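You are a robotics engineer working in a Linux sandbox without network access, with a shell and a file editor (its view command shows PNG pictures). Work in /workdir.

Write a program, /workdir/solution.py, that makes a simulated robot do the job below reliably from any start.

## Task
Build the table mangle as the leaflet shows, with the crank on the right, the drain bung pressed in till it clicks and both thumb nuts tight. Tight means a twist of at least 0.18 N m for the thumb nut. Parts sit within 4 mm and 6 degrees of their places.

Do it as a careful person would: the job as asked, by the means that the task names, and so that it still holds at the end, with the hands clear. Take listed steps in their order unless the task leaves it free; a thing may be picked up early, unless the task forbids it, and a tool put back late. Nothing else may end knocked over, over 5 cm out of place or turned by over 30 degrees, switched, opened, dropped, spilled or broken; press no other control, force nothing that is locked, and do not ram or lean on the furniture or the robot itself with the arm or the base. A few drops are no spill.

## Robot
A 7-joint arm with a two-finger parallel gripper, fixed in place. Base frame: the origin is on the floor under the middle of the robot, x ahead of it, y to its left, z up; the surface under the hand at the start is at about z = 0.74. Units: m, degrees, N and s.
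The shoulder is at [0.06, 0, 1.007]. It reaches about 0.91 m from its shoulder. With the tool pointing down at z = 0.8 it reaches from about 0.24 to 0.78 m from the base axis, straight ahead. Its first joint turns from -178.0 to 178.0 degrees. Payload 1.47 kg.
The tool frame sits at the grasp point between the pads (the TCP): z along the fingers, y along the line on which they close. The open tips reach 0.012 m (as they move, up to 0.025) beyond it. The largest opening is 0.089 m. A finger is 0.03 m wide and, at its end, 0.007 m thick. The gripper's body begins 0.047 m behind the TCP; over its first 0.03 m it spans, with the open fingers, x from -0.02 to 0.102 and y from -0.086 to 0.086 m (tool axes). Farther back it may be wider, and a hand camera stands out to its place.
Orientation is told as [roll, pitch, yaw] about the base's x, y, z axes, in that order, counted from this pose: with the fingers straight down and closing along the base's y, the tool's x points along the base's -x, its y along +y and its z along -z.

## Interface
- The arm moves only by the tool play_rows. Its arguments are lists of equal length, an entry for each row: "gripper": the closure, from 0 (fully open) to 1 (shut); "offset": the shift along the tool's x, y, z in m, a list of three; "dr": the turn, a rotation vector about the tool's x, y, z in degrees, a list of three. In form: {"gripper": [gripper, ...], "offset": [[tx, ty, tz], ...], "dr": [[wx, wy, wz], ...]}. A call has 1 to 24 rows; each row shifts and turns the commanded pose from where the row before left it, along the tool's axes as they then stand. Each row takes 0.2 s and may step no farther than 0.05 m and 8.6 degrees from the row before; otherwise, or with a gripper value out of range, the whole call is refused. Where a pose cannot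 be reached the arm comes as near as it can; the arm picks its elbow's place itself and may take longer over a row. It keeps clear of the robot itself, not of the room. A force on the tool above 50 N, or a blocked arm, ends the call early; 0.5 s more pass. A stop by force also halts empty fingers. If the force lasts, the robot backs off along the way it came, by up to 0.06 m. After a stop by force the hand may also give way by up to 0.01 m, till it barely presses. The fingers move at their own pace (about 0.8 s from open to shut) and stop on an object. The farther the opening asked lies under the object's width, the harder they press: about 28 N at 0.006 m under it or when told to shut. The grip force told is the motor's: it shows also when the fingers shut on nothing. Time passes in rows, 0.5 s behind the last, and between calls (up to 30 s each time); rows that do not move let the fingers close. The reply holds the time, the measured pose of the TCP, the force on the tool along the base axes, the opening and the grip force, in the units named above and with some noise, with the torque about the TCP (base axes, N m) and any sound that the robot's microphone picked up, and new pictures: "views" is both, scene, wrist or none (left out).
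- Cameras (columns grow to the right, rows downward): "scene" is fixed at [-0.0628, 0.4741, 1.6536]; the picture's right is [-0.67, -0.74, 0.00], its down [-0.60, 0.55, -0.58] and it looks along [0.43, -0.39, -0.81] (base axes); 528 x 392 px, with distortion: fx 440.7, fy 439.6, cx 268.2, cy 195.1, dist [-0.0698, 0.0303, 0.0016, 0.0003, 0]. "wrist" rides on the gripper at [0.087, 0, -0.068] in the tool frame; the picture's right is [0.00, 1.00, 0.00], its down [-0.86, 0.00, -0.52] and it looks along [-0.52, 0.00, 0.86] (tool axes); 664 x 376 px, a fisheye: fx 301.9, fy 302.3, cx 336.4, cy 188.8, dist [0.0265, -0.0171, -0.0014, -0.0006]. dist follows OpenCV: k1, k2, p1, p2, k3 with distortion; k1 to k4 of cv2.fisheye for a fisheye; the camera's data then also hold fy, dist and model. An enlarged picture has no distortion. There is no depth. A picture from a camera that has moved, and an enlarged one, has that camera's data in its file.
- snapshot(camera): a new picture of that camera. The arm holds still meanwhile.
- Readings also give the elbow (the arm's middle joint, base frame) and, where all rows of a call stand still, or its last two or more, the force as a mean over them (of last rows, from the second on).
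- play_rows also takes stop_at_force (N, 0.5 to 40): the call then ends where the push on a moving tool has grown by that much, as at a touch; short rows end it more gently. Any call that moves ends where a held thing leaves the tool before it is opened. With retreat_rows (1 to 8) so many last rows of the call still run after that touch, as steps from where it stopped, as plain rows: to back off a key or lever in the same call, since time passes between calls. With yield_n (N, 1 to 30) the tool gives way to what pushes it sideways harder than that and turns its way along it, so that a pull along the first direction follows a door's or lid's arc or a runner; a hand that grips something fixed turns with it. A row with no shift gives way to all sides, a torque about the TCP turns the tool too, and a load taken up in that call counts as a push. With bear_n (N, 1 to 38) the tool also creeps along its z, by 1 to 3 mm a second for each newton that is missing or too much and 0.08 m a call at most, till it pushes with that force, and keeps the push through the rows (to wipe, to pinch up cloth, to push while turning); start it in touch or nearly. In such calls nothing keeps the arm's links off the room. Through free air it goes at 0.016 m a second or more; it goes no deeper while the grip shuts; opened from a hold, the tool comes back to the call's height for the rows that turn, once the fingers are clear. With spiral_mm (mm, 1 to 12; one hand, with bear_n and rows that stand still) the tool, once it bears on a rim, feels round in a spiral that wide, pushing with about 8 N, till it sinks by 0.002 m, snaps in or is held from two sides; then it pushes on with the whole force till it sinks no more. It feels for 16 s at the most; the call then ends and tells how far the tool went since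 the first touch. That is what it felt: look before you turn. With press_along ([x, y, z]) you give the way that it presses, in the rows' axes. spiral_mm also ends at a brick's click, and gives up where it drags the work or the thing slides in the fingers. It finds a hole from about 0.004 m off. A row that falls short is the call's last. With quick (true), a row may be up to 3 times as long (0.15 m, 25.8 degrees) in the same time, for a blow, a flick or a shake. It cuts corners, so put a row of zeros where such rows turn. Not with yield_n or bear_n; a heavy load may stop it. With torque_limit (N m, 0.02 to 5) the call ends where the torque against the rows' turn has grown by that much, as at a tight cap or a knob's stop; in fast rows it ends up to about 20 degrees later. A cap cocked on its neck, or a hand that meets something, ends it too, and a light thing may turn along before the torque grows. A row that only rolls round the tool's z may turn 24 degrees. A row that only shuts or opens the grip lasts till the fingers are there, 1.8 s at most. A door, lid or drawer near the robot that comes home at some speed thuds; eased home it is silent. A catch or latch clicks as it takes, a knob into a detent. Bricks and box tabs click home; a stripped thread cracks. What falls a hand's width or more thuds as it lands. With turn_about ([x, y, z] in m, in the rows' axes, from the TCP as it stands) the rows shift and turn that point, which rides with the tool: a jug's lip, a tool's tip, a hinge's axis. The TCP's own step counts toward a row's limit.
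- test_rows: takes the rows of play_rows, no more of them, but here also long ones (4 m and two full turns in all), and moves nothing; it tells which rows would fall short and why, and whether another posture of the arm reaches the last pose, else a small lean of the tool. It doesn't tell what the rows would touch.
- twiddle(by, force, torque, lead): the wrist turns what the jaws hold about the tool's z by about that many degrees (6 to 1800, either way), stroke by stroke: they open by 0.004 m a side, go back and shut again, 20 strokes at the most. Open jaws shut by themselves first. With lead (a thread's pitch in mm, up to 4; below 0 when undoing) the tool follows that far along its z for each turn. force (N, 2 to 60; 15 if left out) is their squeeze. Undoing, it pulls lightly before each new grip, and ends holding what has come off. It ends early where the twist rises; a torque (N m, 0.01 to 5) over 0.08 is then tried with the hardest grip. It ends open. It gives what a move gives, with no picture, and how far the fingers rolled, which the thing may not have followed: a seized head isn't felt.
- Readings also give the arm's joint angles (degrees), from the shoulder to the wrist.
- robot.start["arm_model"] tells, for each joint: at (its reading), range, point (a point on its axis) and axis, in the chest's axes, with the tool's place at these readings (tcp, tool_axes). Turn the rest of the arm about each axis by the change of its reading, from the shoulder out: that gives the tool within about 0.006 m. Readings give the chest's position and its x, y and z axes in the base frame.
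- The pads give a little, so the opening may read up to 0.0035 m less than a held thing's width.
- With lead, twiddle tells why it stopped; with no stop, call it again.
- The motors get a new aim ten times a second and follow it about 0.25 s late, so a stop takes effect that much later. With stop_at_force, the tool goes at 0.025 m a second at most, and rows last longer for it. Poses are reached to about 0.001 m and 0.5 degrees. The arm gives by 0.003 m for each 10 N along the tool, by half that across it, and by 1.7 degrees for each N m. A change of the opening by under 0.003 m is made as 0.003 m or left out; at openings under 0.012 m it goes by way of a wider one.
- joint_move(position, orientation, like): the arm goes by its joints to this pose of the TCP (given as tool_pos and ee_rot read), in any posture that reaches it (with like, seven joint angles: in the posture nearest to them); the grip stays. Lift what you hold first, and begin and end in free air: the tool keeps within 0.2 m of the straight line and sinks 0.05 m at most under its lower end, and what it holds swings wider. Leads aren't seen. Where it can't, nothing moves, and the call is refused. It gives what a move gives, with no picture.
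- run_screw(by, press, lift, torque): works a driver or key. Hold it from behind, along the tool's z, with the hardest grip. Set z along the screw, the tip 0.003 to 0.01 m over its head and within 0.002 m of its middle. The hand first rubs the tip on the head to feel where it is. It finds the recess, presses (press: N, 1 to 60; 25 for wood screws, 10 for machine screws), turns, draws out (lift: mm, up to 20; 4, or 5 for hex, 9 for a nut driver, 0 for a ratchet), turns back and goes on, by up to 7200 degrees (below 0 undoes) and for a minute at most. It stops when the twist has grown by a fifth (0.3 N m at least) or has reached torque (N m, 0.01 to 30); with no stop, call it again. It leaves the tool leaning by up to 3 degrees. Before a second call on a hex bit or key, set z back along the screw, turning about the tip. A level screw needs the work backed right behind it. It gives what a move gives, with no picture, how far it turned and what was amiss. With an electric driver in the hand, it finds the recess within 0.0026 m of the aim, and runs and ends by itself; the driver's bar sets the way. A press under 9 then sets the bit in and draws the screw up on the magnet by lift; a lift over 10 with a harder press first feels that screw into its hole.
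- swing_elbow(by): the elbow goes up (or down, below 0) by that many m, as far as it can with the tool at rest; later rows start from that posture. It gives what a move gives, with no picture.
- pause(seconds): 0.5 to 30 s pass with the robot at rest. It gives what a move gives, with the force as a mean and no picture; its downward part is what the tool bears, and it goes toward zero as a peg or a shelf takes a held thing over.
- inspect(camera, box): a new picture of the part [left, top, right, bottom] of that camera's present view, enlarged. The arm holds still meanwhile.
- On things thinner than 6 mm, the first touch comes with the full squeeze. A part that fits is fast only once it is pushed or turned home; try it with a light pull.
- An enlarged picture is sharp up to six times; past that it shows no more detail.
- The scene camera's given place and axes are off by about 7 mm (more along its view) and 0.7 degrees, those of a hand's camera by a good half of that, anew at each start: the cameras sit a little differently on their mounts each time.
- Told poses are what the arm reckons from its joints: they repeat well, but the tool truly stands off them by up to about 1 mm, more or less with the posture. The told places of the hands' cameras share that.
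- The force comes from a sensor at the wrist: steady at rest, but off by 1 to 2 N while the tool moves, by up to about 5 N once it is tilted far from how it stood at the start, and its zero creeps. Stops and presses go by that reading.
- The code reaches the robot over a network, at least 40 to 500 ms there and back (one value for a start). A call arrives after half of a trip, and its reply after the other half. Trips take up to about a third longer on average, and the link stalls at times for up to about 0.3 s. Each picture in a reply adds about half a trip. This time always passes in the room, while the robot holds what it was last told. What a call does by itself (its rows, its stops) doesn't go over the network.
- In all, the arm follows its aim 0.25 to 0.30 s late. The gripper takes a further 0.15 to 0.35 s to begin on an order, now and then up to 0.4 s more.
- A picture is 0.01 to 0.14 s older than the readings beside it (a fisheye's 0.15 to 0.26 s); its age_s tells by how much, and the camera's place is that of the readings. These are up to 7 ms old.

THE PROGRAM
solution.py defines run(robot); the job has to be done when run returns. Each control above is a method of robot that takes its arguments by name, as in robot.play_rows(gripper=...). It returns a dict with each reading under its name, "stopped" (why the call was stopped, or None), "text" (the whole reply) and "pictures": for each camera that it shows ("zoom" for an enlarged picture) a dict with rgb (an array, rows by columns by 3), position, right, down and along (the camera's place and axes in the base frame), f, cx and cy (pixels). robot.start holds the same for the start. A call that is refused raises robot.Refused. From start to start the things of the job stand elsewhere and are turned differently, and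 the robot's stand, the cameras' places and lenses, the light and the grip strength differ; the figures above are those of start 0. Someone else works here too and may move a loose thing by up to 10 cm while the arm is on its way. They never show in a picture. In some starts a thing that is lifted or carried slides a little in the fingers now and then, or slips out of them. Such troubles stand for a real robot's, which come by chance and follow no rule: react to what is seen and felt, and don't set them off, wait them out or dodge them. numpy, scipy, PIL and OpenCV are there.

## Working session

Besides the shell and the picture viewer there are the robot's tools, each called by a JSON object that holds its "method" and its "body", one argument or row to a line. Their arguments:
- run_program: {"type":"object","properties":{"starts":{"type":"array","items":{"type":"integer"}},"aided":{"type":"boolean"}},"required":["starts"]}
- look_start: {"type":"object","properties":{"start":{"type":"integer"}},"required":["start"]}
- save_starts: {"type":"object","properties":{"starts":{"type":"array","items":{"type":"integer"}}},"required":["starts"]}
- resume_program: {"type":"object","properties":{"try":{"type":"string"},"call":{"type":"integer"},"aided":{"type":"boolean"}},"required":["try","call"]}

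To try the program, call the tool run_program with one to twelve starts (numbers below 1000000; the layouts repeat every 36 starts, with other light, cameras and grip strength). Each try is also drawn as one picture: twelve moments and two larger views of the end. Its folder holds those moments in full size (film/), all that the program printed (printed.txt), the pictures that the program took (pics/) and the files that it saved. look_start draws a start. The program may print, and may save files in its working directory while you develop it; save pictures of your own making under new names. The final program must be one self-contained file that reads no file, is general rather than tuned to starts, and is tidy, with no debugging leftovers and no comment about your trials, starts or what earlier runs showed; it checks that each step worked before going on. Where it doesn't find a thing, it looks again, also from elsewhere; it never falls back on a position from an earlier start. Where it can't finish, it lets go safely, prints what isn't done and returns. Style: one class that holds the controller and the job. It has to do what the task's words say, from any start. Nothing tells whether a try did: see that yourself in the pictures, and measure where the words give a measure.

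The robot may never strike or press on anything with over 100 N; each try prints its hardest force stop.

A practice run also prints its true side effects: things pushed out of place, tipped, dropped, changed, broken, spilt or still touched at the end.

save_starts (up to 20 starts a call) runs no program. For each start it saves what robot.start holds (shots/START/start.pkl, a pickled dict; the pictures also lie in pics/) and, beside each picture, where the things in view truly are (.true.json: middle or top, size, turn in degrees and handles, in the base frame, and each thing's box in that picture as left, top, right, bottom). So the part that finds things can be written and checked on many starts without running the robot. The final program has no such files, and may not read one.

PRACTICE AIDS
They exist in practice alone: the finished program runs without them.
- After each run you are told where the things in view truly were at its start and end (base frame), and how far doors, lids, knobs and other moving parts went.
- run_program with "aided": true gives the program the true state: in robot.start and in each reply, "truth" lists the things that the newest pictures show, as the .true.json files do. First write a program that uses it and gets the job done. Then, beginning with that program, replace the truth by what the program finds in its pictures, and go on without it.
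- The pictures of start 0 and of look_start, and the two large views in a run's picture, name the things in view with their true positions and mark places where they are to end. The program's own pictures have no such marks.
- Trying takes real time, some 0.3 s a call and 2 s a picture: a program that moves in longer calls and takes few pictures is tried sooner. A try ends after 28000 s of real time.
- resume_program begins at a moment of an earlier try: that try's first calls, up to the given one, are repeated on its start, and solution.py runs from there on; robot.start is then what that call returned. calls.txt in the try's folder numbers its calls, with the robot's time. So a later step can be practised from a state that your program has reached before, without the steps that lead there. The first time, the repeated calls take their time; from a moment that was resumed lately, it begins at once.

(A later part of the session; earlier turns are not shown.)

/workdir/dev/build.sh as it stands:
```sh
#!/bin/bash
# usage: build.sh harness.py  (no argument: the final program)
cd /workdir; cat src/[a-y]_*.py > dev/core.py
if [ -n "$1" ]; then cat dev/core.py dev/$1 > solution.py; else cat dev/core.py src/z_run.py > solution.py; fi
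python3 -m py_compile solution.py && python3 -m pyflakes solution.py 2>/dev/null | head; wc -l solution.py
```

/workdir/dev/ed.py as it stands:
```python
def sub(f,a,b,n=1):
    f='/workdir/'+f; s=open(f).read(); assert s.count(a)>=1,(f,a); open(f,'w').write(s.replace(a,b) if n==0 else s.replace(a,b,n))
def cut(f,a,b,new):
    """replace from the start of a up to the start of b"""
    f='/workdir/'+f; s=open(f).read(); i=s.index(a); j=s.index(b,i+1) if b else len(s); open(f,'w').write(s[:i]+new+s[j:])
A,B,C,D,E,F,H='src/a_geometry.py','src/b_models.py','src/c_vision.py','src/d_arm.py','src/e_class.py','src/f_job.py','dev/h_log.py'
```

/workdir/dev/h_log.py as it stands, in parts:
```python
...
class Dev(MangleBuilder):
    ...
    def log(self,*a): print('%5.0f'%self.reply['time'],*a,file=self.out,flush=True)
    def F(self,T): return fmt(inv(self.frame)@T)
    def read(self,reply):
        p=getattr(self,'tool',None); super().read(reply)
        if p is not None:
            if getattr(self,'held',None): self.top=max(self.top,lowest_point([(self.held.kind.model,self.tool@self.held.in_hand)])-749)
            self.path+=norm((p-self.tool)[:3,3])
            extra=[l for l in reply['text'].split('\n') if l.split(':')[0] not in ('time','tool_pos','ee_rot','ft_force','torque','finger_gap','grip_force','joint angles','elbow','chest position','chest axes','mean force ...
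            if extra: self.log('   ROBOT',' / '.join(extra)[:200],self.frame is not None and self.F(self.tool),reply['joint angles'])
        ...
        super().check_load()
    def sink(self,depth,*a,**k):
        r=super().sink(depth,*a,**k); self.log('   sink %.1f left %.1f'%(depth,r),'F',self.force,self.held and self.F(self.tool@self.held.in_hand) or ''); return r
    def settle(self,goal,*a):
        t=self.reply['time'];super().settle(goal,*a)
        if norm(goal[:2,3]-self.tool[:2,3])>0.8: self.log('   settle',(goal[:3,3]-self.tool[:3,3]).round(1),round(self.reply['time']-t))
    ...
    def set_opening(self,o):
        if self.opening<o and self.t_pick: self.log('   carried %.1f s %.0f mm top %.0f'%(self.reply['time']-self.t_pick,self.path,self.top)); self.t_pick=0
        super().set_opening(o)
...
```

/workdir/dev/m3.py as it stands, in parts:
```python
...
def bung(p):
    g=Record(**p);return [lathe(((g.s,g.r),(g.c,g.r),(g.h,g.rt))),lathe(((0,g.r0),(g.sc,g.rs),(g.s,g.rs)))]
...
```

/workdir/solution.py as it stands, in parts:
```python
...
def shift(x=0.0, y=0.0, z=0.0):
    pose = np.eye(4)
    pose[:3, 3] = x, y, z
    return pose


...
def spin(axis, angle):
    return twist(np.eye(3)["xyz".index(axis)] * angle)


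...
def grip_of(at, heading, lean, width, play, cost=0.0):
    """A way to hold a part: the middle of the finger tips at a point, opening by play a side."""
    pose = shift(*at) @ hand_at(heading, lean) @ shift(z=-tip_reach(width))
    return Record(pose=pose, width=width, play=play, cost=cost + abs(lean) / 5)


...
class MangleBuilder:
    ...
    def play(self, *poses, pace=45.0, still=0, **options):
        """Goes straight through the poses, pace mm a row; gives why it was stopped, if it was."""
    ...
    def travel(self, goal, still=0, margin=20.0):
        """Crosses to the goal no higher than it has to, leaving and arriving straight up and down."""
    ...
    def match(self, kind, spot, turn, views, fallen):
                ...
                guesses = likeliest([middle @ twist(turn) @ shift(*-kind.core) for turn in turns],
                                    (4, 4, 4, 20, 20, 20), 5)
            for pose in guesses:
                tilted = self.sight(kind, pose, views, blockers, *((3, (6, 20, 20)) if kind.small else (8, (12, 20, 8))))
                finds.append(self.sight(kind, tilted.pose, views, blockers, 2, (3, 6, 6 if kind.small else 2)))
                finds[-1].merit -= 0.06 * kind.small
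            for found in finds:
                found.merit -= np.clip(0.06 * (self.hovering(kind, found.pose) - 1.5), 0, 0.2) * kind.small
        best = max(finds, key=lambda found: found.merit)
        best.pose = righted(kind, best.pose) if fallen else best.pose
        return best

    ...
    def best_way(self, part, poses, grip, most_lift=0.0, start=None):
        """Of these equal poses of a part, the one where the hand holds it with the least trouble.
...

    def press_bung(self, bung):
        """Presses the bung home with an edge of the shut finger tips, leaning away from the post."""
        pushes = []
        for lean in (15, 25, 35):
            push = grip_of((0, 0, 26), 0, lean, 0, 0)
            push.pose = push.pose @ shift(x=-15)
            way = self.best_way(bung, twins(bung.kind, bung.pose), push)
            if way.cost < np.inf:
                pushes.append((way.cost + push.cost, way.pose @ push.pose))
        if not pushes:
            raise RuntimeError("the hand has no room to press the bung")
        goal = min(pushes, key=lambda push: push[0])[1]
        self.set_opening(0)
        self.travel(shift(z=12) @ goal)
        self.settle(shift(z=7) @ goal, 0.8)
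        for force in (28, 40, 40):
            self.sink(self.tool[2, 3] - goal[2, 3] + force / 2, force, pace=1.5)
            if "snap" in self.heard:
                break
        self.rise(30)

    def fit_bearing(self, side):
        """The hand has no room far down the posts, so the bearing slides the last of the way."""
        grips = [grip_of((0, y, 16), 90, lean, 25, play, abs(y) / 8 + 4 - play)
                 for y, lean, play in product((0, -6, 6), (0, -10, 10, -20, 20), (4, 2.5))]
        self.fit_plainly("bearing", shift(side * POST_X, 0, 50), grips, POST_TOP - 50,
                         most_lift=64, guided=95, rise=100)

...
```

```bash
cd /workdir; cat > /tmp/e.py <<'E'
exec(open('/workdir/dev/ed.py').read())
cut(F,"    def press_bung(","    def fit_bearing(",'''    def press_bung(self, bung):
        """Presses the bung straight home with the flat of the shut finger tips."""
        pushes = []
        for x, y in product((-11, -8, 8, 11), (0, -2.5, 2.5)):
            push = grip_of((x, y, 26), 0, 0, 0, 0, abs(x) / 5 + abs(y) / 5)
            way = self.best_way(bung, [bung.pose @ spin("z", turn) for turn in range(0, 360, 5)], push)
            if way.cost < np.inf:
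                pushes.append((way.cost + push.cost, way.pose @ push.pose))
        if not pushes:
            raise RuntimeError("the hand has no room to press the bung")
        goal = min(pushes, key=lambda push: push[0])[1]
        self.set_opening(0)
        self.travel(shift(z=12) @ goal)
        self.settle(shift(z=7) @ goal, 0.6)
        if self.sink(9, pace=2) < 7:
            for force in (15, 25, 32, 38):
                if "snap" not in self.heard:
                    self.play(still=10, bear_n=force)
        self.play(shift(z=45) @ self.aim, pace=8)

''')
sub(E,'''        best = max(finds, key=lambda found: found.merit)
''','''        best = max(finds, key=lambda found: found.merit * min(1, found.count / 120))
        best.merit *= min(1, best.count / 120)
''')
sub(H,"    def sink(self","""    def play(self,*a,**k):
        r=super().play(*a,**k)
        if 'bear_n' in k: self.log('   bear',k['bear_n'],self.force,self.F(self.tool),self.reply['joint angles'])
        return r
    def sink(self""")
E
python3 /tmp/e.py; dev/build.sh h_log.py; echo "QUICK=True; LAST=2" >> solution.py
```

```text
1872 solution.py
```

{"method": "run_program", "body": {
  "starts": [22,24,26,30]
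}}

```text
start 22: the program ran to its end; ended at 199 s after 94 calls; force stops 0; side effects: none; picture: runs/032_start22/film.png
truly, at the start (base frame, m): drip pan middle [0.113, 0.566, 0.759], turned -45.0 degrees; crank roller middle [0.488, 0.175, 0.771], turned 45.0 degrees; plain roller middle [0.212, 0.636, 0.776], turned 45.0 degrees; bronze bearing middle [0.497, 0.309, 0.762], turned 158.0 degrees; pressure block middle [0.571, 0.291, 0.765], turned -55.0 degrees; pressure spring middle [0.524, 0.349, 0.76], turned -127.0 degrees; bronze bearing middle [0.633, 0.332, 0.762], turned 44.0 degrees; pressure block middle [0.64, 0.173, 0.765], turned -45.0 degrees; pressure spring middle [0.549, 0.255, 0.76], turned -136.0 degrees; top bar middle [0.265, 0.697, 0.763], turned -45.0 degrees; splash guard middle [0.675, 0.336, 0.779], turned -45.0 degrees; thumb nut middle [0.662, 0.283, 0.757], turned 54.0 degrees; thumb nut middle [0.689, 0.223, 0.757], turned -45.0 degrees; drain bung middle [0.275, 0.362, 0.757], turned -121.0 degrees; mangle frame middle [0.378, 0.42, 0.846], turned -45.0 degrees; mangle board middle [0.389, 0.431, 0.751], turned -45.0 degrees
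truly, at the end (base frame, m): drip pan middle [0.375, 0.418, 0.773], turned -45.0 degrees; crank roller middle [0.488, 0.175, 0.77], turned 45.0 degrees; plain roller middle [0.212, 0.636, 0.776], turned 46.0 degrees; bronze bearing middle [0.497, 0.309, 0.762], turned 158.0 degrees; pressure block middle [0.571, 0.291, 0.765], turned -55.0 degrees; pressure spring middle [0.524, 0.349, 0.76], turned -127.0 degrees; bronze bearing middle [0.633, 0.332, 0.762], turned 44.0 degrees; pressure block middle [0.64, 0.173, 0.765], turned -45.0 degrees; pressure spring middle [0.549, 0.255, 0.76], turned -136.0 degrees; top bar middle [0.265, 0.697, 0.763], turned -45.0 degrees; splash guard middle [0.675, 0.336, 0.779], turned -45.0 degrees; thumb nut middle [0.662, 0.283, 0.757], turned 54.0 degrees; thumb nut middle [0.689, 0.223, 0.757], turned -45.0 degrees; drain bung middle [0.394, 0.36, 0.776], turned 64.0 degrees; mangle frame middle [0.378, 0.42, 0.846], turned -45.0 degrees; mangle board middle [0.389, 0.431, 0.751], turned -45.0 degrees
The mangle is built.

start 24: the program ran to its end; ended at 282 s after 119 calls; force stops 0; side effects: none; picture: runs/032_start24/film.png
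truly, at the start (base frame, m): drip pan middle [0.089, 0.567, 0.759], turned 137.0 degrees; crank roller middle [0.488, 0.175, 0.771], turned 45.0 degrees; plain roller middle [0.212, 0.636, 0.776], turned 45.0 degrees; bronze bearing middle [0.491, 0.286, 0.762], turned -150.0 degrees; pressure block middle [0.597, 0.216, 0.765], turned -45.0 degrees; pressure spring middle [0.602, 0.425, 0.76], turned -56.0 degrees; bronze bearing middle [0.552, 0.25, 0.762], turned -15.0 degrees; pressure block middle [0.64, 0.173, 0.765], turned -45.0 degrees; pressure spring middle [0.605, 0.308, 0.76], turned -45.0 degrees; top bar middle [0.265, 0.697, 0.763], turned -45.0 degrees; splash guard middle [0.675, 0.336, 0.779], turned -45.0 degrees; thumb nut middle [0.663, 0.288, 0.757], turned 93.0 degrees; thumb nut middle [0.674, 0.22, 0.757], turned -72.0 degrees; drain bung middle [0.168, 0.424, 0.757], turned 116.0 degrees; mangle frame middle [0.378, 0.42, 0.846], turned -45.0 degrees; mangle board middle [0.389, 0.431, 0.751], turned -45.0 degrees
truly, at the end (base frame, m): drip pan middle [0.376, 0.417, 0.773], turned -45.0 degrees; crank roller middle [0.488, 0.175, 0.77], turned 45.0 degrees; plain roller middle [0.212, 0.636, 0.776], turned 46.0 degrees; bronze bearing middle [0.491, 0.287, 0.762], turned -150.0 degrees; pressure block middle [0.598, 0.216, 0.765], turned -45.0 degrees; pressure spring middle [0.602, 0.425, 0.76], turned -56.0 degrees; bronze bearing middle [0.552, 0.25, 0.762], turned -15.0 degrees; pressure block middle [0.64, 0.173, 0.765], turned -45.0 degrees; pressure spring middle [0.605, 0.308, 0.76], turned -45.0 degrees; top bar middle [0.265, 0.697, 0.763], turned -45.0 degrees; splash guard middle [0.675, 0.336, 0.779], turned -45.0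 degrees; thumb nut middle [0.663, 0.288, 0.757], turned 93.0 degrees; thumb nut middle [0.674, 0.22, 0.757], turned -72.0 degrees; drain bung middle [0.395, 0.358, 0.776], turned 64.0 degrees; mangle frame middle [0.378, 0.42, 0.846], turned -45.0 degrees; mangle board middle [0.389, 0.431, 0.751], turned -45.0 degrees
The mangle is built.

start 26: the program ran to its end; ended at 964 s after 526 calls; force stops 0; side effects: none; picture: runs/032_start26/film.png
truly, at the start (base frame, m): drip pan middle [0.113, 0.566, 0.759], turned -45.0 degrees; crank roller middle [0.488, 0.175, 0.771], turned 45.0 degrees; plain roller middle [0.212, 0.636, 0.776], turned 45.0 degrees; bronze bearing middle [0.493, 0.311, 0.762], turned -30.0 degrees; pressure block middle [0.574, 0.198, 0.765], turned 86.0 degrees; pressure spring middle [0.59, 0.423, 0.76], turned -93.0 degrees; bronze bearing middle [0.541, 0.26, 0.762], turned 77.0 degrees; pressure block middle [0.631, 0.154, 0.765], turned -73.0 degrees; pressure spring middle [0.578, 0.303, 0.76], turned 166.0 degrees; top bar middle [0.265, 0.697, 0.763], turned -45.0 degrees; splash guard middle [0.675, 0.336, 0.779], turned -45.0 degrees; thumb nut middle [0.647, 0.265, 0.757], turned -45.0 degrees; thumb nut middle [0.689, 0.223, 0.757], turned -45.0 degrees; drain bung middle [0.262, 0.356, 0.757], turned -103.0 degrees
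truly, at the end (base frame, m): drip pan middle [0.374, 0.418, 0.773], turned -45.0 degrees; crank roller middle [0.488, 0.175, 0.77], turned 45.0 degrees; plain roller middle [0.212, 0.637, 0.776], turned 45.0 degrees; bronze bearing middle [0.493, 0.311, 0.762], turned -30.0 degrees; pressure block middle [0.574, 0.198, 0.765], turned 86.0 degrees; pressure spring middle [0.59, 0.423, 0.76], turned -93.0 degrees; bronze bearing middle [0.541, 0.26, 0.762], turned 77.0 degrees; pressure block middle [0.631, 0.154, 0.765], turned -73.0 degrees; pressure spring middle [0.578, 0.304, 0.76], turned 166.0 degrees; top bar middle [0.265, 0.697, 0.763], turned -45.0 degrees; splash guard middle [0.675, 0.336, 0.779], turned -45.0 degrees; thumb nut middle [0.647, 0.265, 0.757], turned -45.0 degrees; thumb nut middle [0.689, 0.223, 0.757], turned -45.0 degrees; drain bung middle [0.393, 0.359, 0.776], turned -117.0 degrees; mangle frame middle [0.378, 0.42, 0.846], turned -45.0 degrees; mangle board middle [0.389, 0.431, 0.751], turned -45.0 degrees
The mangle is built.

start 30: the program ran to its end; ended at 177 s after 94 calls; force stops 0; side effects: none; picture: runs/032_start30/film.png
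truly, at the start (base frame, m): drip pan middle [0.38, 0.42, 0.759], turned -90.0 degrees; crank roller middle [0.369, -0.122, 0.771], turned 0.0 degrees; plain roller middle [0.5, 0.4, 0.776], turned -7.0 degrees; bronze bearing middle [0.584, -0.025, 0.762], turned -4.0 degrees; pressure block middle [0.475, -0.17, 0.765], turned -90.0 degrees; pressure spring middle [0.502, -0.072, 0.76], turned -162.0 degrees; bronze bearing middle [0.452, -0.086, 0.762], turned -28.0 degrees; pressure block middle [0.505, -0.239, 0.765], turned 10.0 degrees; pressure spring middle [0.547, -0.129, 0.76], turned -73.0 degrees; top bar middle [0.58, 0.405, 0.763], turned -90.0 degrees; splash guard middle [0.615, -0.14, 0.779], turned -90.0 degrees; thumb nut middle [0.545, -0.17, 0.757], turned -90.0 degrees; thumb nut middle [0.574, -0.237, 0.757], turned 146.0 degrees; drain bung middle [0.33, 0.243, 0.757], turned -150.0 degrees; mangle frame middle [0.464, 0.13, 0.846], turned -90.0 degrees; mangle board middle [0.48, 0.13, 0.751], turned -90.0 degrees
truly, at the end (base frame, m): drip pan middle [0.427, 0.37, 0.759], turned -92.0 degrees; crank roller middle [0.369, -0.122, 0.771], turned 0.0 degrees; plain roller middle [0.5, 0.4, 0.776], turned 0.0 degrees; bronze bearing middle [0.584, -0.025, 0.762], turned -4.0 degrees; pressure block middle [0.475, -0.17, 0.765], turned -90.0 degrees; pressure spring middle [0.502, -0.072, 0.76], turned -162.0 degrees; bronze bearing middle [0.452, -0.086, 0.762], turned -28.0 degrees; pressure block middle [0.505, -0.239, 0.765], turned 10.0 degrees; pressure spring middle [0.547, -0.129, 0.76], turned -73.0 degrees; top bar middle [0.58, 0.405, 0.763], turned -90.0 degrees; splash guard middle [0.615, -0.14, 0.779], turned -90.0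 degrees; thumb nut middle [0.545, -0.17, 0.757], turned -90.0 degrees; thumb nut middle [0.574, -0.237, 0.757], turned 146.0 degrees; drain bung middle [0.328, 0.242, 0.757], turned -145.0 degrees; mangle frame middle [0.464, 0.13, 0.846], turned -90.0 degrees; mangle board middle [0.48, 0.13, 0.751], turned -90.0 degrees
Stopped: a step went wrong too often. Not done: the drip pan, the drain bung.
```

```bash
cd /workdir; grep -h "bear\|snap" runs/032_start2[24]/log.txt | cut -c1-150; echo; sed -n '/== 1 /,$p' runs/032_start26/log.txt | grep -v "match\|frame 0\|stock\|carried" | cut -c1-170 | head -50; echo; cut -c1-200 runs/032_start30/log.txt | head -24
```

```text
  181    bear 15 [-3.11 -3.05 14.02] [47.7 -21.5 65.8 | 54.1 171.4 0.2] [11.8, 22.1, 37.5, 121.0, -20.2, 42.9, -37.8]
  184    ROBOT heard: snap [47.6 -21.2 65.0 | 54.2 171.1 0.3] [12.1, 22.4, 37.2, 120.8, -20.5, 43.0, -37.4]
  184    bear 25 [-5.1  -5.69 24.25] [47.6 -21.2 65.0 | 54.2 171.1 0.3] [12.1, 22.4, 37.2, 120.8, -20.5, 43.0, -37.4]
  263    bear 15 [-2.68 -3.52 13.69] [44.9 -22.4 65.2 | 54.8 171.3 -0.1] [64.6, 18.4, -16.8, 121.6, 7.8, 41.1, -56.9]
  266    ROBOT heard: snap [45.1 -21.5 64.2 | 54.8 171.3 -0.1] [64.4, 18.7, -16.7, 121.5, 7.8, 40.9, -56.9]
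  266    bear 25 [-5.62 -5.77 23.79] [45.1 -21.5 64.2 | 54.8 171.3 -0.1] [64.4, 18.7, -16.7, 121.5, 7.8, 40.9, -56.9]

  784 == 1 fit_bung () call 439 real 1023
  789   ends pic 88 [-25.1 -115.0 8.0 | 109.3 31.1 -109.3]
  789   plan cost 22.1 lift 2.2 take [-25.1 -115.0 8.0 | 24.9 -87.5 24.9] grip [20.6 0.0 34.5 | 172.6 0.0 -51.1] 0.3s
  800    sink 17.8 left 0.0 F [0.5 0.2 0.5] 
  804   picked pic 89 merit 0.74 firm 0.82 moved [-0.1 -0.9 -2.0 | -0.1 -0.0 0.0] gap 16.8 F [0.4 0.  0.3] grip 16.4
  810    hold bung pic 90 0.81 186 [ 2.  -0.6  0.4] [ 0.  12.1  0.1] alt 0.58/0.81 [ 2.  -0.6  0.4] [ 0. 12.  0.]
  810    frame 1.00 54 [1.8 -1.8 0.1 | 0.0 0.0 -0.0]
  820    sink 4.7 left 2.5 F [ 0.7  0.7 -0.3] [56.3 -28.5 17.7 | -0.1 0.2 120.0]
  827   seat bung pic 91 merit 0.15 sup 0.39 n 233 off 5.0 [54.5 -23.8 12.9 | 0.0 0.0 0.5]
  827 SAY Trouble: the bung is not in its place. pic 91 call 464
  839   seat bung pic 92 merit 0.16 sup 0.43 n 233 off 5.1 [54.3 -23.7 12.8 | -0.1 0.0 0.5]
  873   FORGET bung [60.6 -32.0 25.9 | -38.6 -83.9 -38.6] pic 99 merit 0.78 firm 0.73
  884   ends pic 101 [62.8 -32.1 24.6 | -38.6 -83.9 -38.6]
  884   plan cost 28.8 lift 2.2 take [62.8 -32.1 24.6 | -38.6 -83.9 -38.6] grip [20.6 0.0 34.5 | 172.6 0.0 -51.1] 0.3s
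  893    sink 17.8 left 0.0 F [1.2 0.5 0. ] 
  897   picked pic 102 merit 1.04 firm 0.79 moved [0.3 -1.6 -0.3 | 0.5 0.0 0.0] gap 16.8 F [ 1.4  0.4 -0.7] grip 16.3
  905    hold bung pic 103 0.82 213 [ 0.2 -0.4  0.3] [ 0. -0.  0.] alt 0.82/0.81 [ 0.8 -0.5  0.6] [-0.  4.  0.]
  905    frame 1.00 52 [1.1 -1.9 0.1 | 0.0 0.0 -0.0]
  909    sink 4.3 left 0.0 F [0.5 0.9 0.2] [56.1 -29.1 15.5 | 0.1 0.2 120.0]
  916   seat bung pic 104 merit 1.11 sup 0.83 n 233 off 2.0 [54.6 -30.2 12.8 | -0.3 -0.0 1.0]
  940    sink 9.0 left 5.2 F [-0.2  0.   0.1] 
  943    bear 15 [-2.26 -4.02 14.13] [47.0 -28.0 66.5 | -179.3 15.3 -0.5] [-9.4, 32.0, 60.9, 121.1, -38.4, 49.0, 129.5]
  946    ROBOT heard: snap [47.2 -27.4 65.5 | -179.1 15.3 -0.5] [-9.2, 32.0, 60.6, 121.1, -38.5, 48.5, 129.6]
  946    bear 25 [-4.22 -6.72 23.97] [47.2 -27.4 65.5 | -179.1 15.3 -0.5] [-9.2, 32.0, 60.6, 121.1, -38.5, 48.5, 129.6]
  952   seat bung pic 105 merit 1.02 sup 0.79 n 231 off 2.2 [53.8 -29.4 12.8 | -0.2 0.0 1.0]
  952 SAY The mangle is built. pic 105 call 521
  964 mem 339 cpu 52

    0 /workdir/runs/032_start30
   40   stock () {} 14 missing [] 13.5s
   40 frame [459.9 130.0 749.0 | 0.0 0.0 -89.9] camera [85.7 -1.8 -68.2 | -24.7 -24.8 87.7]
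   40 == 0 fit_pan () call 19 real 47
   56   ends pic 10 [-289.8 -79.9 -0.8 | 0.2 -0.4 0.1]
   56   plan cost 5.1 lift 0.0 take [-289.8 -79.9 -0.8 | 0.2 -0.4 0.1] grip [26.0 -0.0 18.6 | 0.0 180.0 0.0] 0.2s
   59   FORGET pan [-289.8 -79.9 -0.8 | 0.2 -0.4 0.1] pic 11 merit 0.00 firm 0.02
   59 SAY Trouble: the pan is not where it was. pic 11 call 25
   69    frame 0.80 916 [-0.2 0.2 0.2 | 0.0 0.0 0.0]
   69   seat pan pic 12 merit 0.07 sup 0.26 n 800 off 1.3 [1.3 -0.2 13.7 | -0.6 -0.2 0.2]
   80   stock () {} ['pan[-239.7 -32.3 0.2 | 1.0 0.6 -2.7]'] missing [] 0.5s
   87   ends pic 17 [-239.4 -33.2 -0.9 | 0.3 -0.1 -2.4]
   87   plan None 0.1s
   87 SAY Trouble: the hand has no room to take the pan. pic 17 call 41
  101   ends pic 19 [-239.6 -32.8 -1.0 | 0.3 -0.1 -2.4]
  101   plan None 0.1s
  101 SAY Trouble: the hand has no room to take the pan. pic 19 call 49
  114   ends pic 21 [-239.5 -33.4 -0.7 | 0.1 -0.1 -2.4]
  114   plan None 0.1s
  114 SAY Trouble: the hand has no room to take the pan. pic 21 call 57
  127   ends pic 23 [-239.4 -33.2 -1.0 | 0.2 -0.1 -2.4]
  127   plan None 0.1s
  127 SAY Trouble: the hand has no room to take the pan. pic 23 call 65
  142   ends pic 25 [-239.5 -33.1 -0.9 | 0.2 -0.1 -2.4]
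```

```bash
cd /workdir; sed -n '1,/== 1 /p' runs/032_start26/log.txt | grep -v "match\|carried" | cut -c1-175 | head -64
```

```text
    0 /workdir/runs/032_start26
   42   stock () {} 14 missing [] 13.1s
   42 frame [375.3 417.8 749.1 | 0.0 0.0 -44.9] camera [83.7 0.2 -61.1 | -24.6 -24.3 87.9]
   42 == 0 fit_pan () call 20 real 47
   57   ends pic 10 [-290.3 -79.4 -0.5 | -0.0 -0.5 0.0]
   57   plan cost 5.0 lift 0.0 take [-290.3 -79.4 -0.5 | -0.0 -0.5 0.0] grip [26.0 -0.0 18.6 | 0.0 180.0 0.0] 0.2s
   71    sink 17.6 left 0.0 F [0.3 0.1 0.1] 
   74   picked pic 11 merit 0.87 firm 0.77 moved [-0.1 0.3 0.6 | 0.6 0.3 -0.2] gap 86.0 F [ 0.2  0.  -1.6] grip 21.2
   83    hold pan pic 12 0.84 599 [-0.  -0.5 -0.5] [-0.  0. -0.] alt 0.84/0.86 [ 0.1 -0.5 -0.4] [-0.  0. -0.]
   83    frame 0.94 32 [1.2 -0.6 0.0 | 0.0 0.0 -0.0]
   89    sink 33.1 left 4.1 F [-0.5 -0.6  0.4] [-0.1 0.6 15.4 | 0.3 0.1 0.1]
   91    hold pan pic 13 0.85 600 [-0.  -0.1 -0.1] [-0.  -0.1  0.1] alt 0.85/0.87 [0.1 0.1 0.1] [ 0.  0. -0.]
   91    frame 0.93 30 [0.4 0.1 0.0 | 0.0 0.0 0.0]
  100    sink 33.1 left 4.0 F [-0.2 -0.1 -0.3] [0.2 0.9 15.3 | 0.3 -0.1 -0.1]
  102    hold pan pic 14 0.87 600 [-0. -0. -0.] [-0.  -0.1  0. ] alt 0.87/0.82 [0.1 0.1 0.2] [-0.  0. -0.]
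  102    frame 0.93 30 [0.1 0.1 -0.0 | 0.0 0.0 0.0]
  112    sink 32.9 left 4.5 F [-0.3  0.3 -1.3] [-0.6 0.7 15.8 | -0.2 0.1 -0.2]
  114    hold pan pic 15 0.86 600 [-0.  0.  0.] [ 0. -0. -0.] alt 0.86/0.87 [0.2 0.1 0.3] [ 0.  0. -0.]
  114    frame 0.88 32 [0.1 -0.3 0.0 | 0.0 0.0 -0.0]
  118    sink 33.1 left 4.0 F [ 0.3  0.5 -0.6] [0.2 -0.0 15.2 | 0.3 -0.2 -0.1]
  120    hold pan pic 16 0.87 600 [-0.  0.  0.] [-0.  0. -0.] alt 0.87/0.88 [0.2 0.1 0.2] [ 0.  0. -0.]
  120    frame 0.94 32 [-0.2 -0.0 -0.0 | 0.0 0.0 0.0]
  126    sink 32.9 left 5.8 F [-0.3 -0.7  0.9] [1.8 0.6 16.9 | 0.1 -0.4 -0.2]
  128    hold pan pic 17 0.71 604 [-0.   0.1  0.1] [-0.  -0.3 -0.1] alt 0.71/0.86 [0.  0.2 0.7] [ 0. -1. -0.]
  128    frame 0.87 31 [0.0 -0.1 -0.0 | 0.0 0.0 0.0]
  137    sink 33.0 left 4.1 F [ 0.1  0.2 -0.4] [-1.7 0.8 15.3 | 0.3 -0.1 -0.1]
  139 SAY Trouble: the pan does not go in. pic 17 call 73
  145    hold pan pic 18 0.86 604 [-0.   0.   0.2] [-0.  -0.2  0. ] alt 0.86/0.88 [-0.   0.1  0.2] [ 0. -1.  0.]
  151    sink 21.0 left 7.4 F [-0.1  0.5  0.1] [-292.7 -78.2 0.4 | 0.3 0.1 -0.1]
  169   ends pic 20 [-292.6 -78.3 -0.7 | 0.2 -0.6 0.1]
  169   plan cost 5.1 lift 0.0 take [-292.6 -78.3 -0.7 | 0.2 -0.6 0.1] grip [26.0 -0.0 18.6 | 0.0 180.0 0.0] 0.2s
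  183    sink 18.3 left 0.0 F [-0.1  0.3  0. ] 
  187   picked pic 21 merit 0.89 firm 0.75 moved [0.0 0.2 0.1 | 0.1 0.4 -0.2] gap 86.0 F [-0.2  0.4 -1.8] grip 21.5
  195    hold pan pic 22 0.93 618 [-0.3 -0.5  2.6] [-0.1 -3.5 -0.1] alt 0.40/0.93 [-0.3 -0.5  2.6] [-0. -4. -0.]
  195    frame 0.95 20 [0.0 -0.1 0.0 | 0.0 0.0 0.0]
  206    sink 32.8 left 4.4 F [ 0.2  0.  -1.5] [-1.0 0.3 15.8 | -0.3 0.2 -0.4]
  208    hold pan pic 23 0.89 618 [-0. -0.  0.] [-0. -0.  0.] alt 0.89/0.89 [-0.1 -0.   0. ] [-0.  0.  0.]
  208    frame 1.00 24 [-0.3 -0.2 -0.2 | 0.0 0.0 0.1]
  216    sink 32.9 left 4.4 F [-1.1  0.3 -0.2] [-0.3 -0.2 15.7 | -0.3 -0.0 0.0]
  218    hold pan pic 24 0.89 618 [-0. -0. -0.] [-0. -0.  0.] alt 0.89/0.89 [-0.1 -0.   0. ] [-0.  0.  0.]
  218    frame 0.91 22 [-0.5 0.0 0.0 | 0.0 0.0 0.0]
  222    sink 32.3 left 4.1 F [0.3 0.5 0. ] [-0.0 1.4 15.6 | 0.2 0.3 -0.0]
  224    hold pan pic 25 0.89 618 [-0. -0. -0.] [-0. -0.  0.] alt 0.89/0.89 [-0.1 -0.  -0. ] [-0.  0.  0.]
  224    frame 1.00 24 [0.8 -0.1 -0.0 | 0.0 0.0 -0.0]
  235    sink 33.3 left 3.9 F [-0.8 -0.2 -0.1] [-0.1 -0.5 15.2 | 0.3 -0.1 -0.1]
  237    hold pan pic 26 0.90 618 [-0. -0.  0.] [-0. -0.  0.] alt 0.90/0.91 [-0.1 -0.   0. ] [-0.  0.  0.]
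  237    frame 0.96 25 [0.2 0.1 0.0 | 0.0 0.0 -0.0]
  245    sink 33.1 left 3.8 F [0.  0.5 0.2] [1.3 0.3 15.0 | 0.1 -0.1 -0.1]
  247    hold pan pic 27 0.88 618 [-0.  0.  0.] [-0. -0. -0.] alt 0.88/0.90 [-0.1 -0.   0. ] [-0. -0. -0.]
  247    frame 0.91 23 [-0.5 0.2 0.0 | 0.0 0.0 0.0]
  252    sink 32.4 left 4.1 F [-0.6  0.4 -0.2] [-2.1 0.1 15.6 | 0.4 0.3 0.1]
  254 SAY Trouble: the pan does not go in. pic 27 call 139
  259    hold pan pic 28 0.79 618 [ 0.   0.1 -0.3] [-0.   0.3  0. ] alt 0.79/0.89 [ 0.2  0.2 -0.3] [ 0.  1. -0.]
  265    sink 21.0 left 7.9 F [-0.1 -0.3 -0.2] [-292.7 -77.9 0.2 | 0.4 -0.4 -0.2]
  285   ends pic 30 [-293.6 -78.1 -0.4 | 0.2 -0.5 0.0]
  285   plan cost 5.1 lift 0.0 take [-293.6 -78.1 -0.4 | 0.2 -0.5 0.0] grip [26.0 -0.0 18.6 | 0.0 180.0 0.0] 0.3s
  292    sink 18.0 left 0.0 F [0.2 0.3 0.1] 
  296    ROBOT stopped in row 2: the held thing left the tool; the commanded pose is now the measured one [-267.5 -77.8 48.8 | 0.1 179.9 0.8] [56.4, 32.0, 29.2, 107.5, -21.8, 
  296   SLIP pan after 1.3 s, 30 mm [-293.9 -77.7 29.8 | 0.5 -0.2 -0.1] call 163
  296   FORGET pan [-293.9 -77.7 29.8 | 0.5 -0.2 -0.1] pic 31 merit 0.89 firm 0.77
  296 SAY Trouble: the pan slipped out of the fingers. pic 31 call 163
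  308    frame 0.73 842 [-1.1 0.3 0.4 | 0.0 0.0 -0.0]
  308   seat pan pic 32 merit 0.06 sup 0.21 n 744 off 4.0 [3.4 1.9 13.7 | -0.1 0.5 0.6]
  326   stock () {'fallen': True} ['pan[-292.1 -78.2 -0.2 | -1.1 -0.4 0.0]'] missing [] 2.9s
```

```bash
cd /workdir; sed -n '1,/== 1 /p' runs/032_start26/log.txt | grep "sink 3\|SAY\|seat\|SLIP" | cut -c1-135 | tail -26; for d in runs/031_start{22,24,25,26,27,29,30,31} runs/032_start2[24] runs/029_start{4,23}; do echo $d $(grep -m1 "^ *[0-9]* frame \[" $d/log.txt | sed 's/.*camera//') $(sed -n '1,/== 1 /p' $d/log.txt | grep "sink 3" | awk '{print $5,$(NF-4)}' | tr '\n' ';'); done
```

```text
  431    sink 33.0 left 5.2 F [-0.4  0.1 -1.5] [2.0 0.2 16.4 | -0.1 -0.2 -0.2]
  439    sink 33.0 left 4.8 F [-0.4  0.1 -1.4] [-1.4 0.1 16.1 | -0.2 -0.2 -0.1]
  441 SAY Trouble: the pan does not go in. pic 48 call 240
  505    sink 33.4 left 4.5 F [-1.7 -1.2  1.6] [0.0 0.4 15.8 | 0.3 -0.1 -0.2]
  511    sink 33.2 left 4.8 F [-0.4 -0.2  0.2] [-0.1 0.0 16.1 | 0.1 0.1 0.3]
  518    sink 32.8 left 8.4 F [0.1 0.2 0.3] [0.2 1.5 19.7 | -0.1 0.1 0.1]
  525    sink 33.0 left 5.5 F [ 0.7  0.5 -1.6] [0.1 -0.9 16.7 | 0.1 -0.1 -0.2]
  527   SLIP pan after 43.2 s, 930 mm [0.3 -0.9 56.4 | 0.0 0.2 -0.1] call 289
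  527 SAY Trouble: the pan slipped out of the fingers. pic 56 call 289
  541   seat pan pic 57 merit 0.71 sup 0.78 n 804 off 4.3 [2.9 -3.3 13.3 | -0.6 -0.3 -0.7]
  600    sink 33.2 left 4.4 F [-0.1  0.1 -1.8] [0.5 -0.6 15.7 | -0.1 -0.0 -0.2]
  612    sink 33.1 left 4.2 F [-0.8 -0.3  0.5] [0.0 0.6 15.5 | 0.2 0.1 -0.1]
  618    sink 32.8 left 4.3 F [-0.4  0.   0.1] [0.2 0.8 15.6 | 0.1 -0.1 -0.1]
  628    sink 32.9 left 4.2 F [ 0.6  0.8 -1.8] [0.2 -1.0 15.6 | 0.1 0.1 -0.2]
  638    sink 32.3 left 5.4 F [-0.7 -0.1 -0.8] [0.8 0.4 16.6 | 0.2 -0.2 -0.3]
  650    sink 33.2 left 4.5 F [-0.6 -0.6  0.1] [-2.0 0.6 15.8 | -0.1 0.0 -0.3]
  652 SAY Trouble: the pan does not go in. pic 73 call 359
  679   seat pan pic 75 merit 0.67 sup 0.73 n 803 off 3.3 [2.1 -2.5 14.1 | -0.4 -0.3 -0.4]
  706    sink 32.8 left 4.2 F [-0.9 -0.2 -0.5] [-0.3 0.6 15.5 | 0.3 0.1 -0.2]
  719    sink 33.0 left 4.1 F [0.  0.6 0.2] [0.0 0.2 15.4 | 0.4 -0.0 0.3]
  725    sink 32.9 left 4.2 F [-1.1 -0.4  0. ] [-0.4 2.1 15.5 | 0.0 -0.0 -0.2]
  733    sink 33.1 left 4.1 F [-0.3 -0.2 -0.3] [-0.0 -0.3 15.4 | 0.3 0.1 0.2]
  743    sink 32.9 left 5.3 F [-0.8 -0.2  0.3] [1.4 -0.1 16.5 | 0.2 -0.4 0.3]
  756    sink 32.9 left 4.1 F [-0.3 -0.3  0.2] [-1.8 1.0 15.4 | 0.2 -0.1 -0.0]
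  758 SAY Trouble: the pan does not go in. pic 84 call 424
  784   seat pan pic 86 merit 0.89 sup 0.93 n 798 off 1.2 [0.8 -0.8 13.5 | 0.0 0.1 0.2]
runs/031_start22 [83.1 1.4 -70.3 | -24.7 -24.6 87.6] 2.4 13.7;
runs/031_start24 [86.7 1.0 -73.2 | -24.5 -24.6 87.5] 2.9 14.2;
runs/031_start25 [84.4 -1.8 -66.2 | -24.3 -24.6 87.4] 2.7 14.0;
runs/031_start26 [83.7 0.1 -61.2 | -24.6 -24.3 87.9] 3.0 14.2;
runs/031_start27 [81.7 3.3 -65.2 | -24.6 -24.4 87.8] 3.3 14.5;
runs/031_start29 [89.0 -0.9 -72.1 | -24.7 -24.3 87.8] 2.4 13.7;
runs/031_start30 [85.8 -1.7 -68.4 | -24.7 -24.8 87.8] 3.2 14.6;
runs/031_start31 [86.0 3.4 -66.0 | -24.3 -24.4 87.7] 3.0 14.3;
runs/032_start22 [83.1 1.4 -70.4 | -24.7 -24.6 87.6] 2.0 13.4;
runs/032_start24 [86.7 1.2 -73.1 | -24.5 -24.7 87.6] 0.0 14.0;
runs/029_start4 [85.6 2.0 -66.9 | -24.3 -24.5 87.4] 0.0 14.1;
runs/029_start23 [85.2 -3.4 -58.7 | -24.2 -24.5 87.8] 2.9 14.1;
```

```bash
cd /workdir; grep -h "ROBOT" runs/03[12]*/log.txt | sed 's/^ *[0-9]* *//; s/\[.*//; s/[0-9.]\+/N/g' | sort | uniq -c | sort -rn | head -12; grep -n "as much as" dev/h_log.py | cut -c1-50; ls runs/032_start26 runs/032_start26/film | head -30; sed -n 40,46p runs/032_start26/calls.txt
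```

```text
     16 ROBOT stopped in row N: the force on the tool passed its limit at N N (the readings are from after the stop); the commanded pose is now the measured one 
      8 ROBOT heard: snap 
      7 ROBOT heard: thud 
      3 ROBOT stopped in row N: the held thing left the tool; the commanded pose is now the measured one 
13:            extra=[l for l in reply['text'].spl
runs/032_start26:
calls.txt
film
film.png
log.txt
pics
printed.txt
shots.pkl
solution.py
state_0.pkl
state_1.pkl

runs/032_start26/film:
00_0s.png
01_55s.png
02_89s.png
03_112s.png
04_163s.png
05_231s.png
06_322s.png
07_447s.png
08_616s.png
09_727s.png
10_856s.png
11_964s.png
40 84.7 s play_rows
41 86.3 s play_rows
42 89.0 s play_rows
43 91.0 s play_rows
44 91.1 s inspect
45 92.6 s play_rows
46 94.2 s play_rows
```

```bash
cd /workdir; sed -n '/== 5 /,$p' runs/031_start24/log.txt | grep -v "frame 0\|carried" | cut -c1-190 | head -34; echo; sed -n '/== 12 /,$p' runs/031_start25/log.txt | grep "match\|plan\|stock" | cut -c1-190 | head -8; echo;  sed -n '/== 13 /,$p' runs/031_start29/log.txt | cut -c1-190 | head -20; echo; sed -n '/== 8 /,$p' runs/031_start31/log.txt | cut -c1-190 | head -32
```

```text
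 1409 == 5 fit_plain_roller () call 613 real 1340
 1416   plan cost 1.7 lift 0.0 take [-269.8 40.5 27.3 | 0.1 -0.0 179.7] grip [-26.0 0.0 5.2 | 180.0 0.0 0.0] 0.1s
 1428    sink 44.4 left 0.0 F [0.5 1.  0.9] 
 1433   picked pic 143 merit 0.86 firm 0.83 moved [0.2 -0.3 0.2 | -0.0 0.3 0.2] gap 43.5 F [ 0.5  1.2 -3.8] grip 21.5
 1440   FORCED
 1443   SLIP plain roller after 11.6 s, 371 mm [-57.4 117.6 77.9 | -0.3 -0.0 -179.9] call 629
 1443   FORGET plain roller [-57.4 117.6 77.9 | -0.3 -0.0 -179.9] pic 143 merit 0.86 firm 0.83
 1443 SAY Trouble: the plain roller slipped out of the fingers. pic 143 call 629
 1458   seat plain roller pic 144 merit 0.00 sup 0.13 n 383 off 3.2 [3.1 -0.8 113.0 | 0.0 0.1 -1.0]
 1477     match plain roller 0.82 sup 0.90 n 1205 [-85.2 120.5 28.9 | -0.0 4.7 0.8] pics [145, 146, 147, 148]
 1477   stock () {'fallen': True} [] missing ['plain roller'] 0.9s
 1490   stock () {} [] missing ['plain roller'] 0.3s
 1504   stock () {} [] missing ['plain roller'] 0.3s
 1504     match plain roller 0.87 sup 0.91 n 1186 [-85.4 120.7 29.2 | -0.0 4.6 0.8] pics [147, 148, 149, 150, 151, 152, 153, 154]
 1504   stock () {'fallen': True} [] missing ['plain roller'] 1.2s
 1519   stock () {} [] missing ['plain roller'] 0.4s
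 1519     match plain roller 0.84 sup 0.92 n 1342 [-85.5 120.7 29.0 | -0.0 4.9 0.7] pics [150, 151, 152, 153, 154, 155, 156, 157]
 1519   stock () {'fallen': True} [] missing ['plain roller'] 1.2s
 1534   stock () {} [] missing ['plain roller'] 0.3s
 1534     match plain roller 0.83 sup 0.93 n 1339 [-85.6 120.7 28.9 | -0.0 4.9 0.6] pics [153, 154, 155, 156, 157, 158, 159, 160]
 1534   stock () {'fallen': True} [] missing ['plain roller'] 1.1s
 1552   stock () {} [] missing ['plain roller'] 0.3s
 1552     match plain roller 0.83 sup 0.90 n 1258 [-85.6 120.7 28.9 | -0.0 4.8 0.6] pics [156, 157, 158, 159, 160, 161, 162, 163]
 1552   stock () {'fallen': True} [] missing ['plain roller'] 1.2s
 1569   stock () {} [] missing ['plain roller'] 0.3s
 1569     match plain roller 0.79 sup 0.87 n 1251 [-85.7 120.7 29.2 | -0.0 4.5 0.6] pics [159, 160, 161, 162, 163, 164, 165, 166]
 1569   stock () {'fallen': True} [] missing ['plain roller'] 1.2s
 1569 SAY Trouble: the plain roller was not found. pic 166 call 682
 1584   seat plain roller pic 167 merit 0.00 sup 0.13 n 374 off 4.5 [4.3 -1.1 113.1 | -0.0 0.1 -0.9]
 1597   stock () {} [] missing ['plain roller'] 0.2s
 1612   stock () {} [] missing ['plain roller'] 0.5s
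 1612     match plain roller 0.84 sup 0.92 n 1230 [-85.4 120.8 28.0 | -0.0 5.0 0.7] pics [168, 169, 170, 171, 172, 173]
 1612   stock () {'fallen': True} [] missing ['plain roller'] 1.0s
 1626   stock () {} [] missing ['plain roller'] 0.3s


  887 == 13 fit_guard () call 466 real 756
  891   plan cost 4.0 lift 0.0 take [270.4 161.0 1.3 | 5.6 0.7 0.1] grip [0.0 0.0 59.7 | 180.0 0.0 0.0] 0.2s
  899    sink 32.4 left 0.0 F [-0.2  0.2  0.3] 
  903   picked pic 101 merit 0.74 firm 0.81 moved [-2.7 -1.0 -0.3 | -0.9 1.1 -0.1] gap 4.8 F [-0.4  0.3  0. ] grip 26.4
  909    hold guard pic 102 0.92 237 [ 1.3 -0.   0.2] [-0.   1.6  0. ] alt 0.70/0.92 [ 1.3 -0.   0.2] [-0.  2.  0.]
  909    frame 0.73 233 [0.4 -0.0 -0.0 | 0.0 0.0 0.0]
  919    carried 17.2 s 361 mm top 55
  929    frame 0.77 456 [-0.0 0.3 0.2 | 0.0 0.0 -0.0]
  929   seat guard pic 103 merit 0.15 sup 0.29 n 283 off 3.5 [-3.4 58.4 13.0 | 0.3 -0.1 1.5]
  929 SAY Trouble: the guard is not in its place. pic 103 call 491
  941    frame 0.66 617 [0.1 -0.2 0.2 | 0.0 0.0 -0.0]
  941   seat guard pic 104 merit 0.15 sup 0.29 n 269 off 3.4 [-3.5 57.8 12.9 | 0.1 0.2 1.1]
  958     match guard 1.20 sup 0.87 n 945 [1.5 55.9 29.4 | 15.1 -8.1 -177.6] pics [105, 106, 107, 108]
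  958   stock () {'fallen': True} ['guard[1.5 55.9 29.4 | 15.1 -8.1 -177.6]'] missing [] 2.4s
  973   FORGET guard [1.5 55.9 29.4 | 15.1 -8.1 -177.6] pic 111 merit 0.95 firm 0.69
  973     match guard 1.28 sup 0.97 n 852 [2.3 60.8 25.6 | 14.9 -0.2 -177.3] pics [109, 110, 111]
  979   plan None 0.5s
  979   plan None 0.0s
  979   FORGET guard [2.3 60.8 25.6 | 14.9 -0.2 -177.3] pic 112 merit 1.31 firm 0.99
  979 SAY Trouble: the hand has no room to take the guard. pic 112 call 513

  743 == 8 fit_spring (-1,) call 373 real 605
  747   plan cost 11.8 lift 7.7 take [240.1 81.9 -0.8 | 0.0 0.0 71.2] grip [-1.5 0.0 41.3 | 179.6 0.0 -12.6] 7.5s
  762    sink 10.4 left 0.0 F [-0.3 -0.5 -0.1] 
  767   FORGET spring [240.5 87.9 -0.7 | 0.0 0.0 74.8] pic 89 merit 0.35 firm 0.64
  767 SAY Trouble: the fingers missed the spring. pic 89 call 385
  781    frame 0.82 520 [0.7 0.9 -0.1 | 0.0 0.0 -0.0]
  781   seat spring pic 90 merit 0.29 sup 0.37 n 122 off 3.4 [-103.5 3.1 148.1 | 0.5 0.0 -0.6]
  796     match spring 0.48 sup 0.56 n 211 [-92.7 22.8 20.9 | -68.0 -20.8 -132.0] pics [91, 92, 93, 94]
  796     match spring 0.59 sup 0.62 n 360 [67.7 35.7 38.4 | -2.3 84.2 2.5] pics [91, 92, 93, 94]
  796     match spring 0.47 sup 0.54 n 302 [-78.9 34.9 36.7 | -127.0 -0.6 -127.0] pics [91, 92, 93, 94]
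  796     match spring 0.50 sup 0.63 n 267 [-40.8 27.6 57.5 | -98.9 -8.0 -141.0] pics [91, 92, 93, 94]
  796     match spring 0.63 sup 0.62 n 359 [89.8 36.7 40.1 | 1.1 -90.0 1.1] pics [91, 92, 93, 94]
  796     match spring 0.39 sup 0.48 n 371 [24.5 198.8 -0.3 | -0.1 -90.0 -0.1] pics [91, 92, 93, 94]
  796     match spring 0.40 sup 0.54 n 365 [208.5 199.4 -0.6 | 1.2 -90.0 1.2] pics [91, 92, 93, 94]
  796     match spring 0.79 sup 0.79 n 123 [-293.6 237.7 -4.4 | -19.9 -88.4 -19.9] pics [91, 92, 93, 94]
  796   stock () {'fallen': True} ['spring[-293.6 237.7 -4.4 | -19.9 -88.4 -19.9]'] missing [] 26.8s
  827   FORGET spring [-293.6 237.7 -4.4 | -19.9 -88.4 -19.9] pic 97 merit 0.69 firm 0.68
  838   stock () {} ['spring[241.2 87.5 -1.0 | 0.0 0.0 -35.5]'] missing [] 0.7s
  842   plan cost 12.1 lift 7.7 take [241.2 87.5 -1.0 | 0.0 0.0 99.5] grip [-1.5 0.0 41.3 | 179.6 0.0 -12.6] 6.8s
  851   FORGET spring [241.2 87.5 -1.0 | 0.0 0.0 99.5] pic 102 merit 0.21 firm 0.59
  851 SAY Trouble: the spring is not where it was. pic 102 call 416
  867    frame 0.87 555 [-0.1 -0.1 -0.1 | 0.0 0.0 -0.0]
  867   seat spring pic 103 merit 0.28 sup 0.34 n 122 off 3.4 [-103.5 3.1 148.3 | 0.3 -0.0 0.7]
  877   stock () {} ['spring[240.2 89.4 -1.0 | 0.0 0.0 -38.6]'] missing [] 1.1s
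  881   plan cost 12.5 lift 7.7 take [240.2 89.4 -1.0 | 0.0 0.0 96.4] grip [-1.5 0.0 41.3 | 179.6 0.0 -12.6] 7.1s
  895    sink 10.6 left 0.0 F [-0.4 -0.5 -0.4] 
  901   FORGET spring [237.3 88.5 -1.0 | 0.0 0.0 100.8] pic 108 merit 0.33 firm 0.74
  901 SAY Trouble: the fingers missed the spring. pic 108 call 441
  913    frame 0.86 553 [0.4 0.0 -0.1 | 0.0 0.0 0.0]
  913   seat spring pic 109 merit 0.26 sup 0.34 n 122 off 3.4 [-103.5 3.1 148.1 | 0.5 0.0 -0.7]
  929     match spring 0.47 sup 0.60 n 167 [-79.6 32.4 18.4 | 126.7 -1.3 126.7] pics [110, 111, 112, 113]
  929     match spring 0.48 sup 0.55 n 305 [-78.5 34.3 36.3 | -127.1 -0.4 -127.1] pics [110, 111, 112, 113]
```

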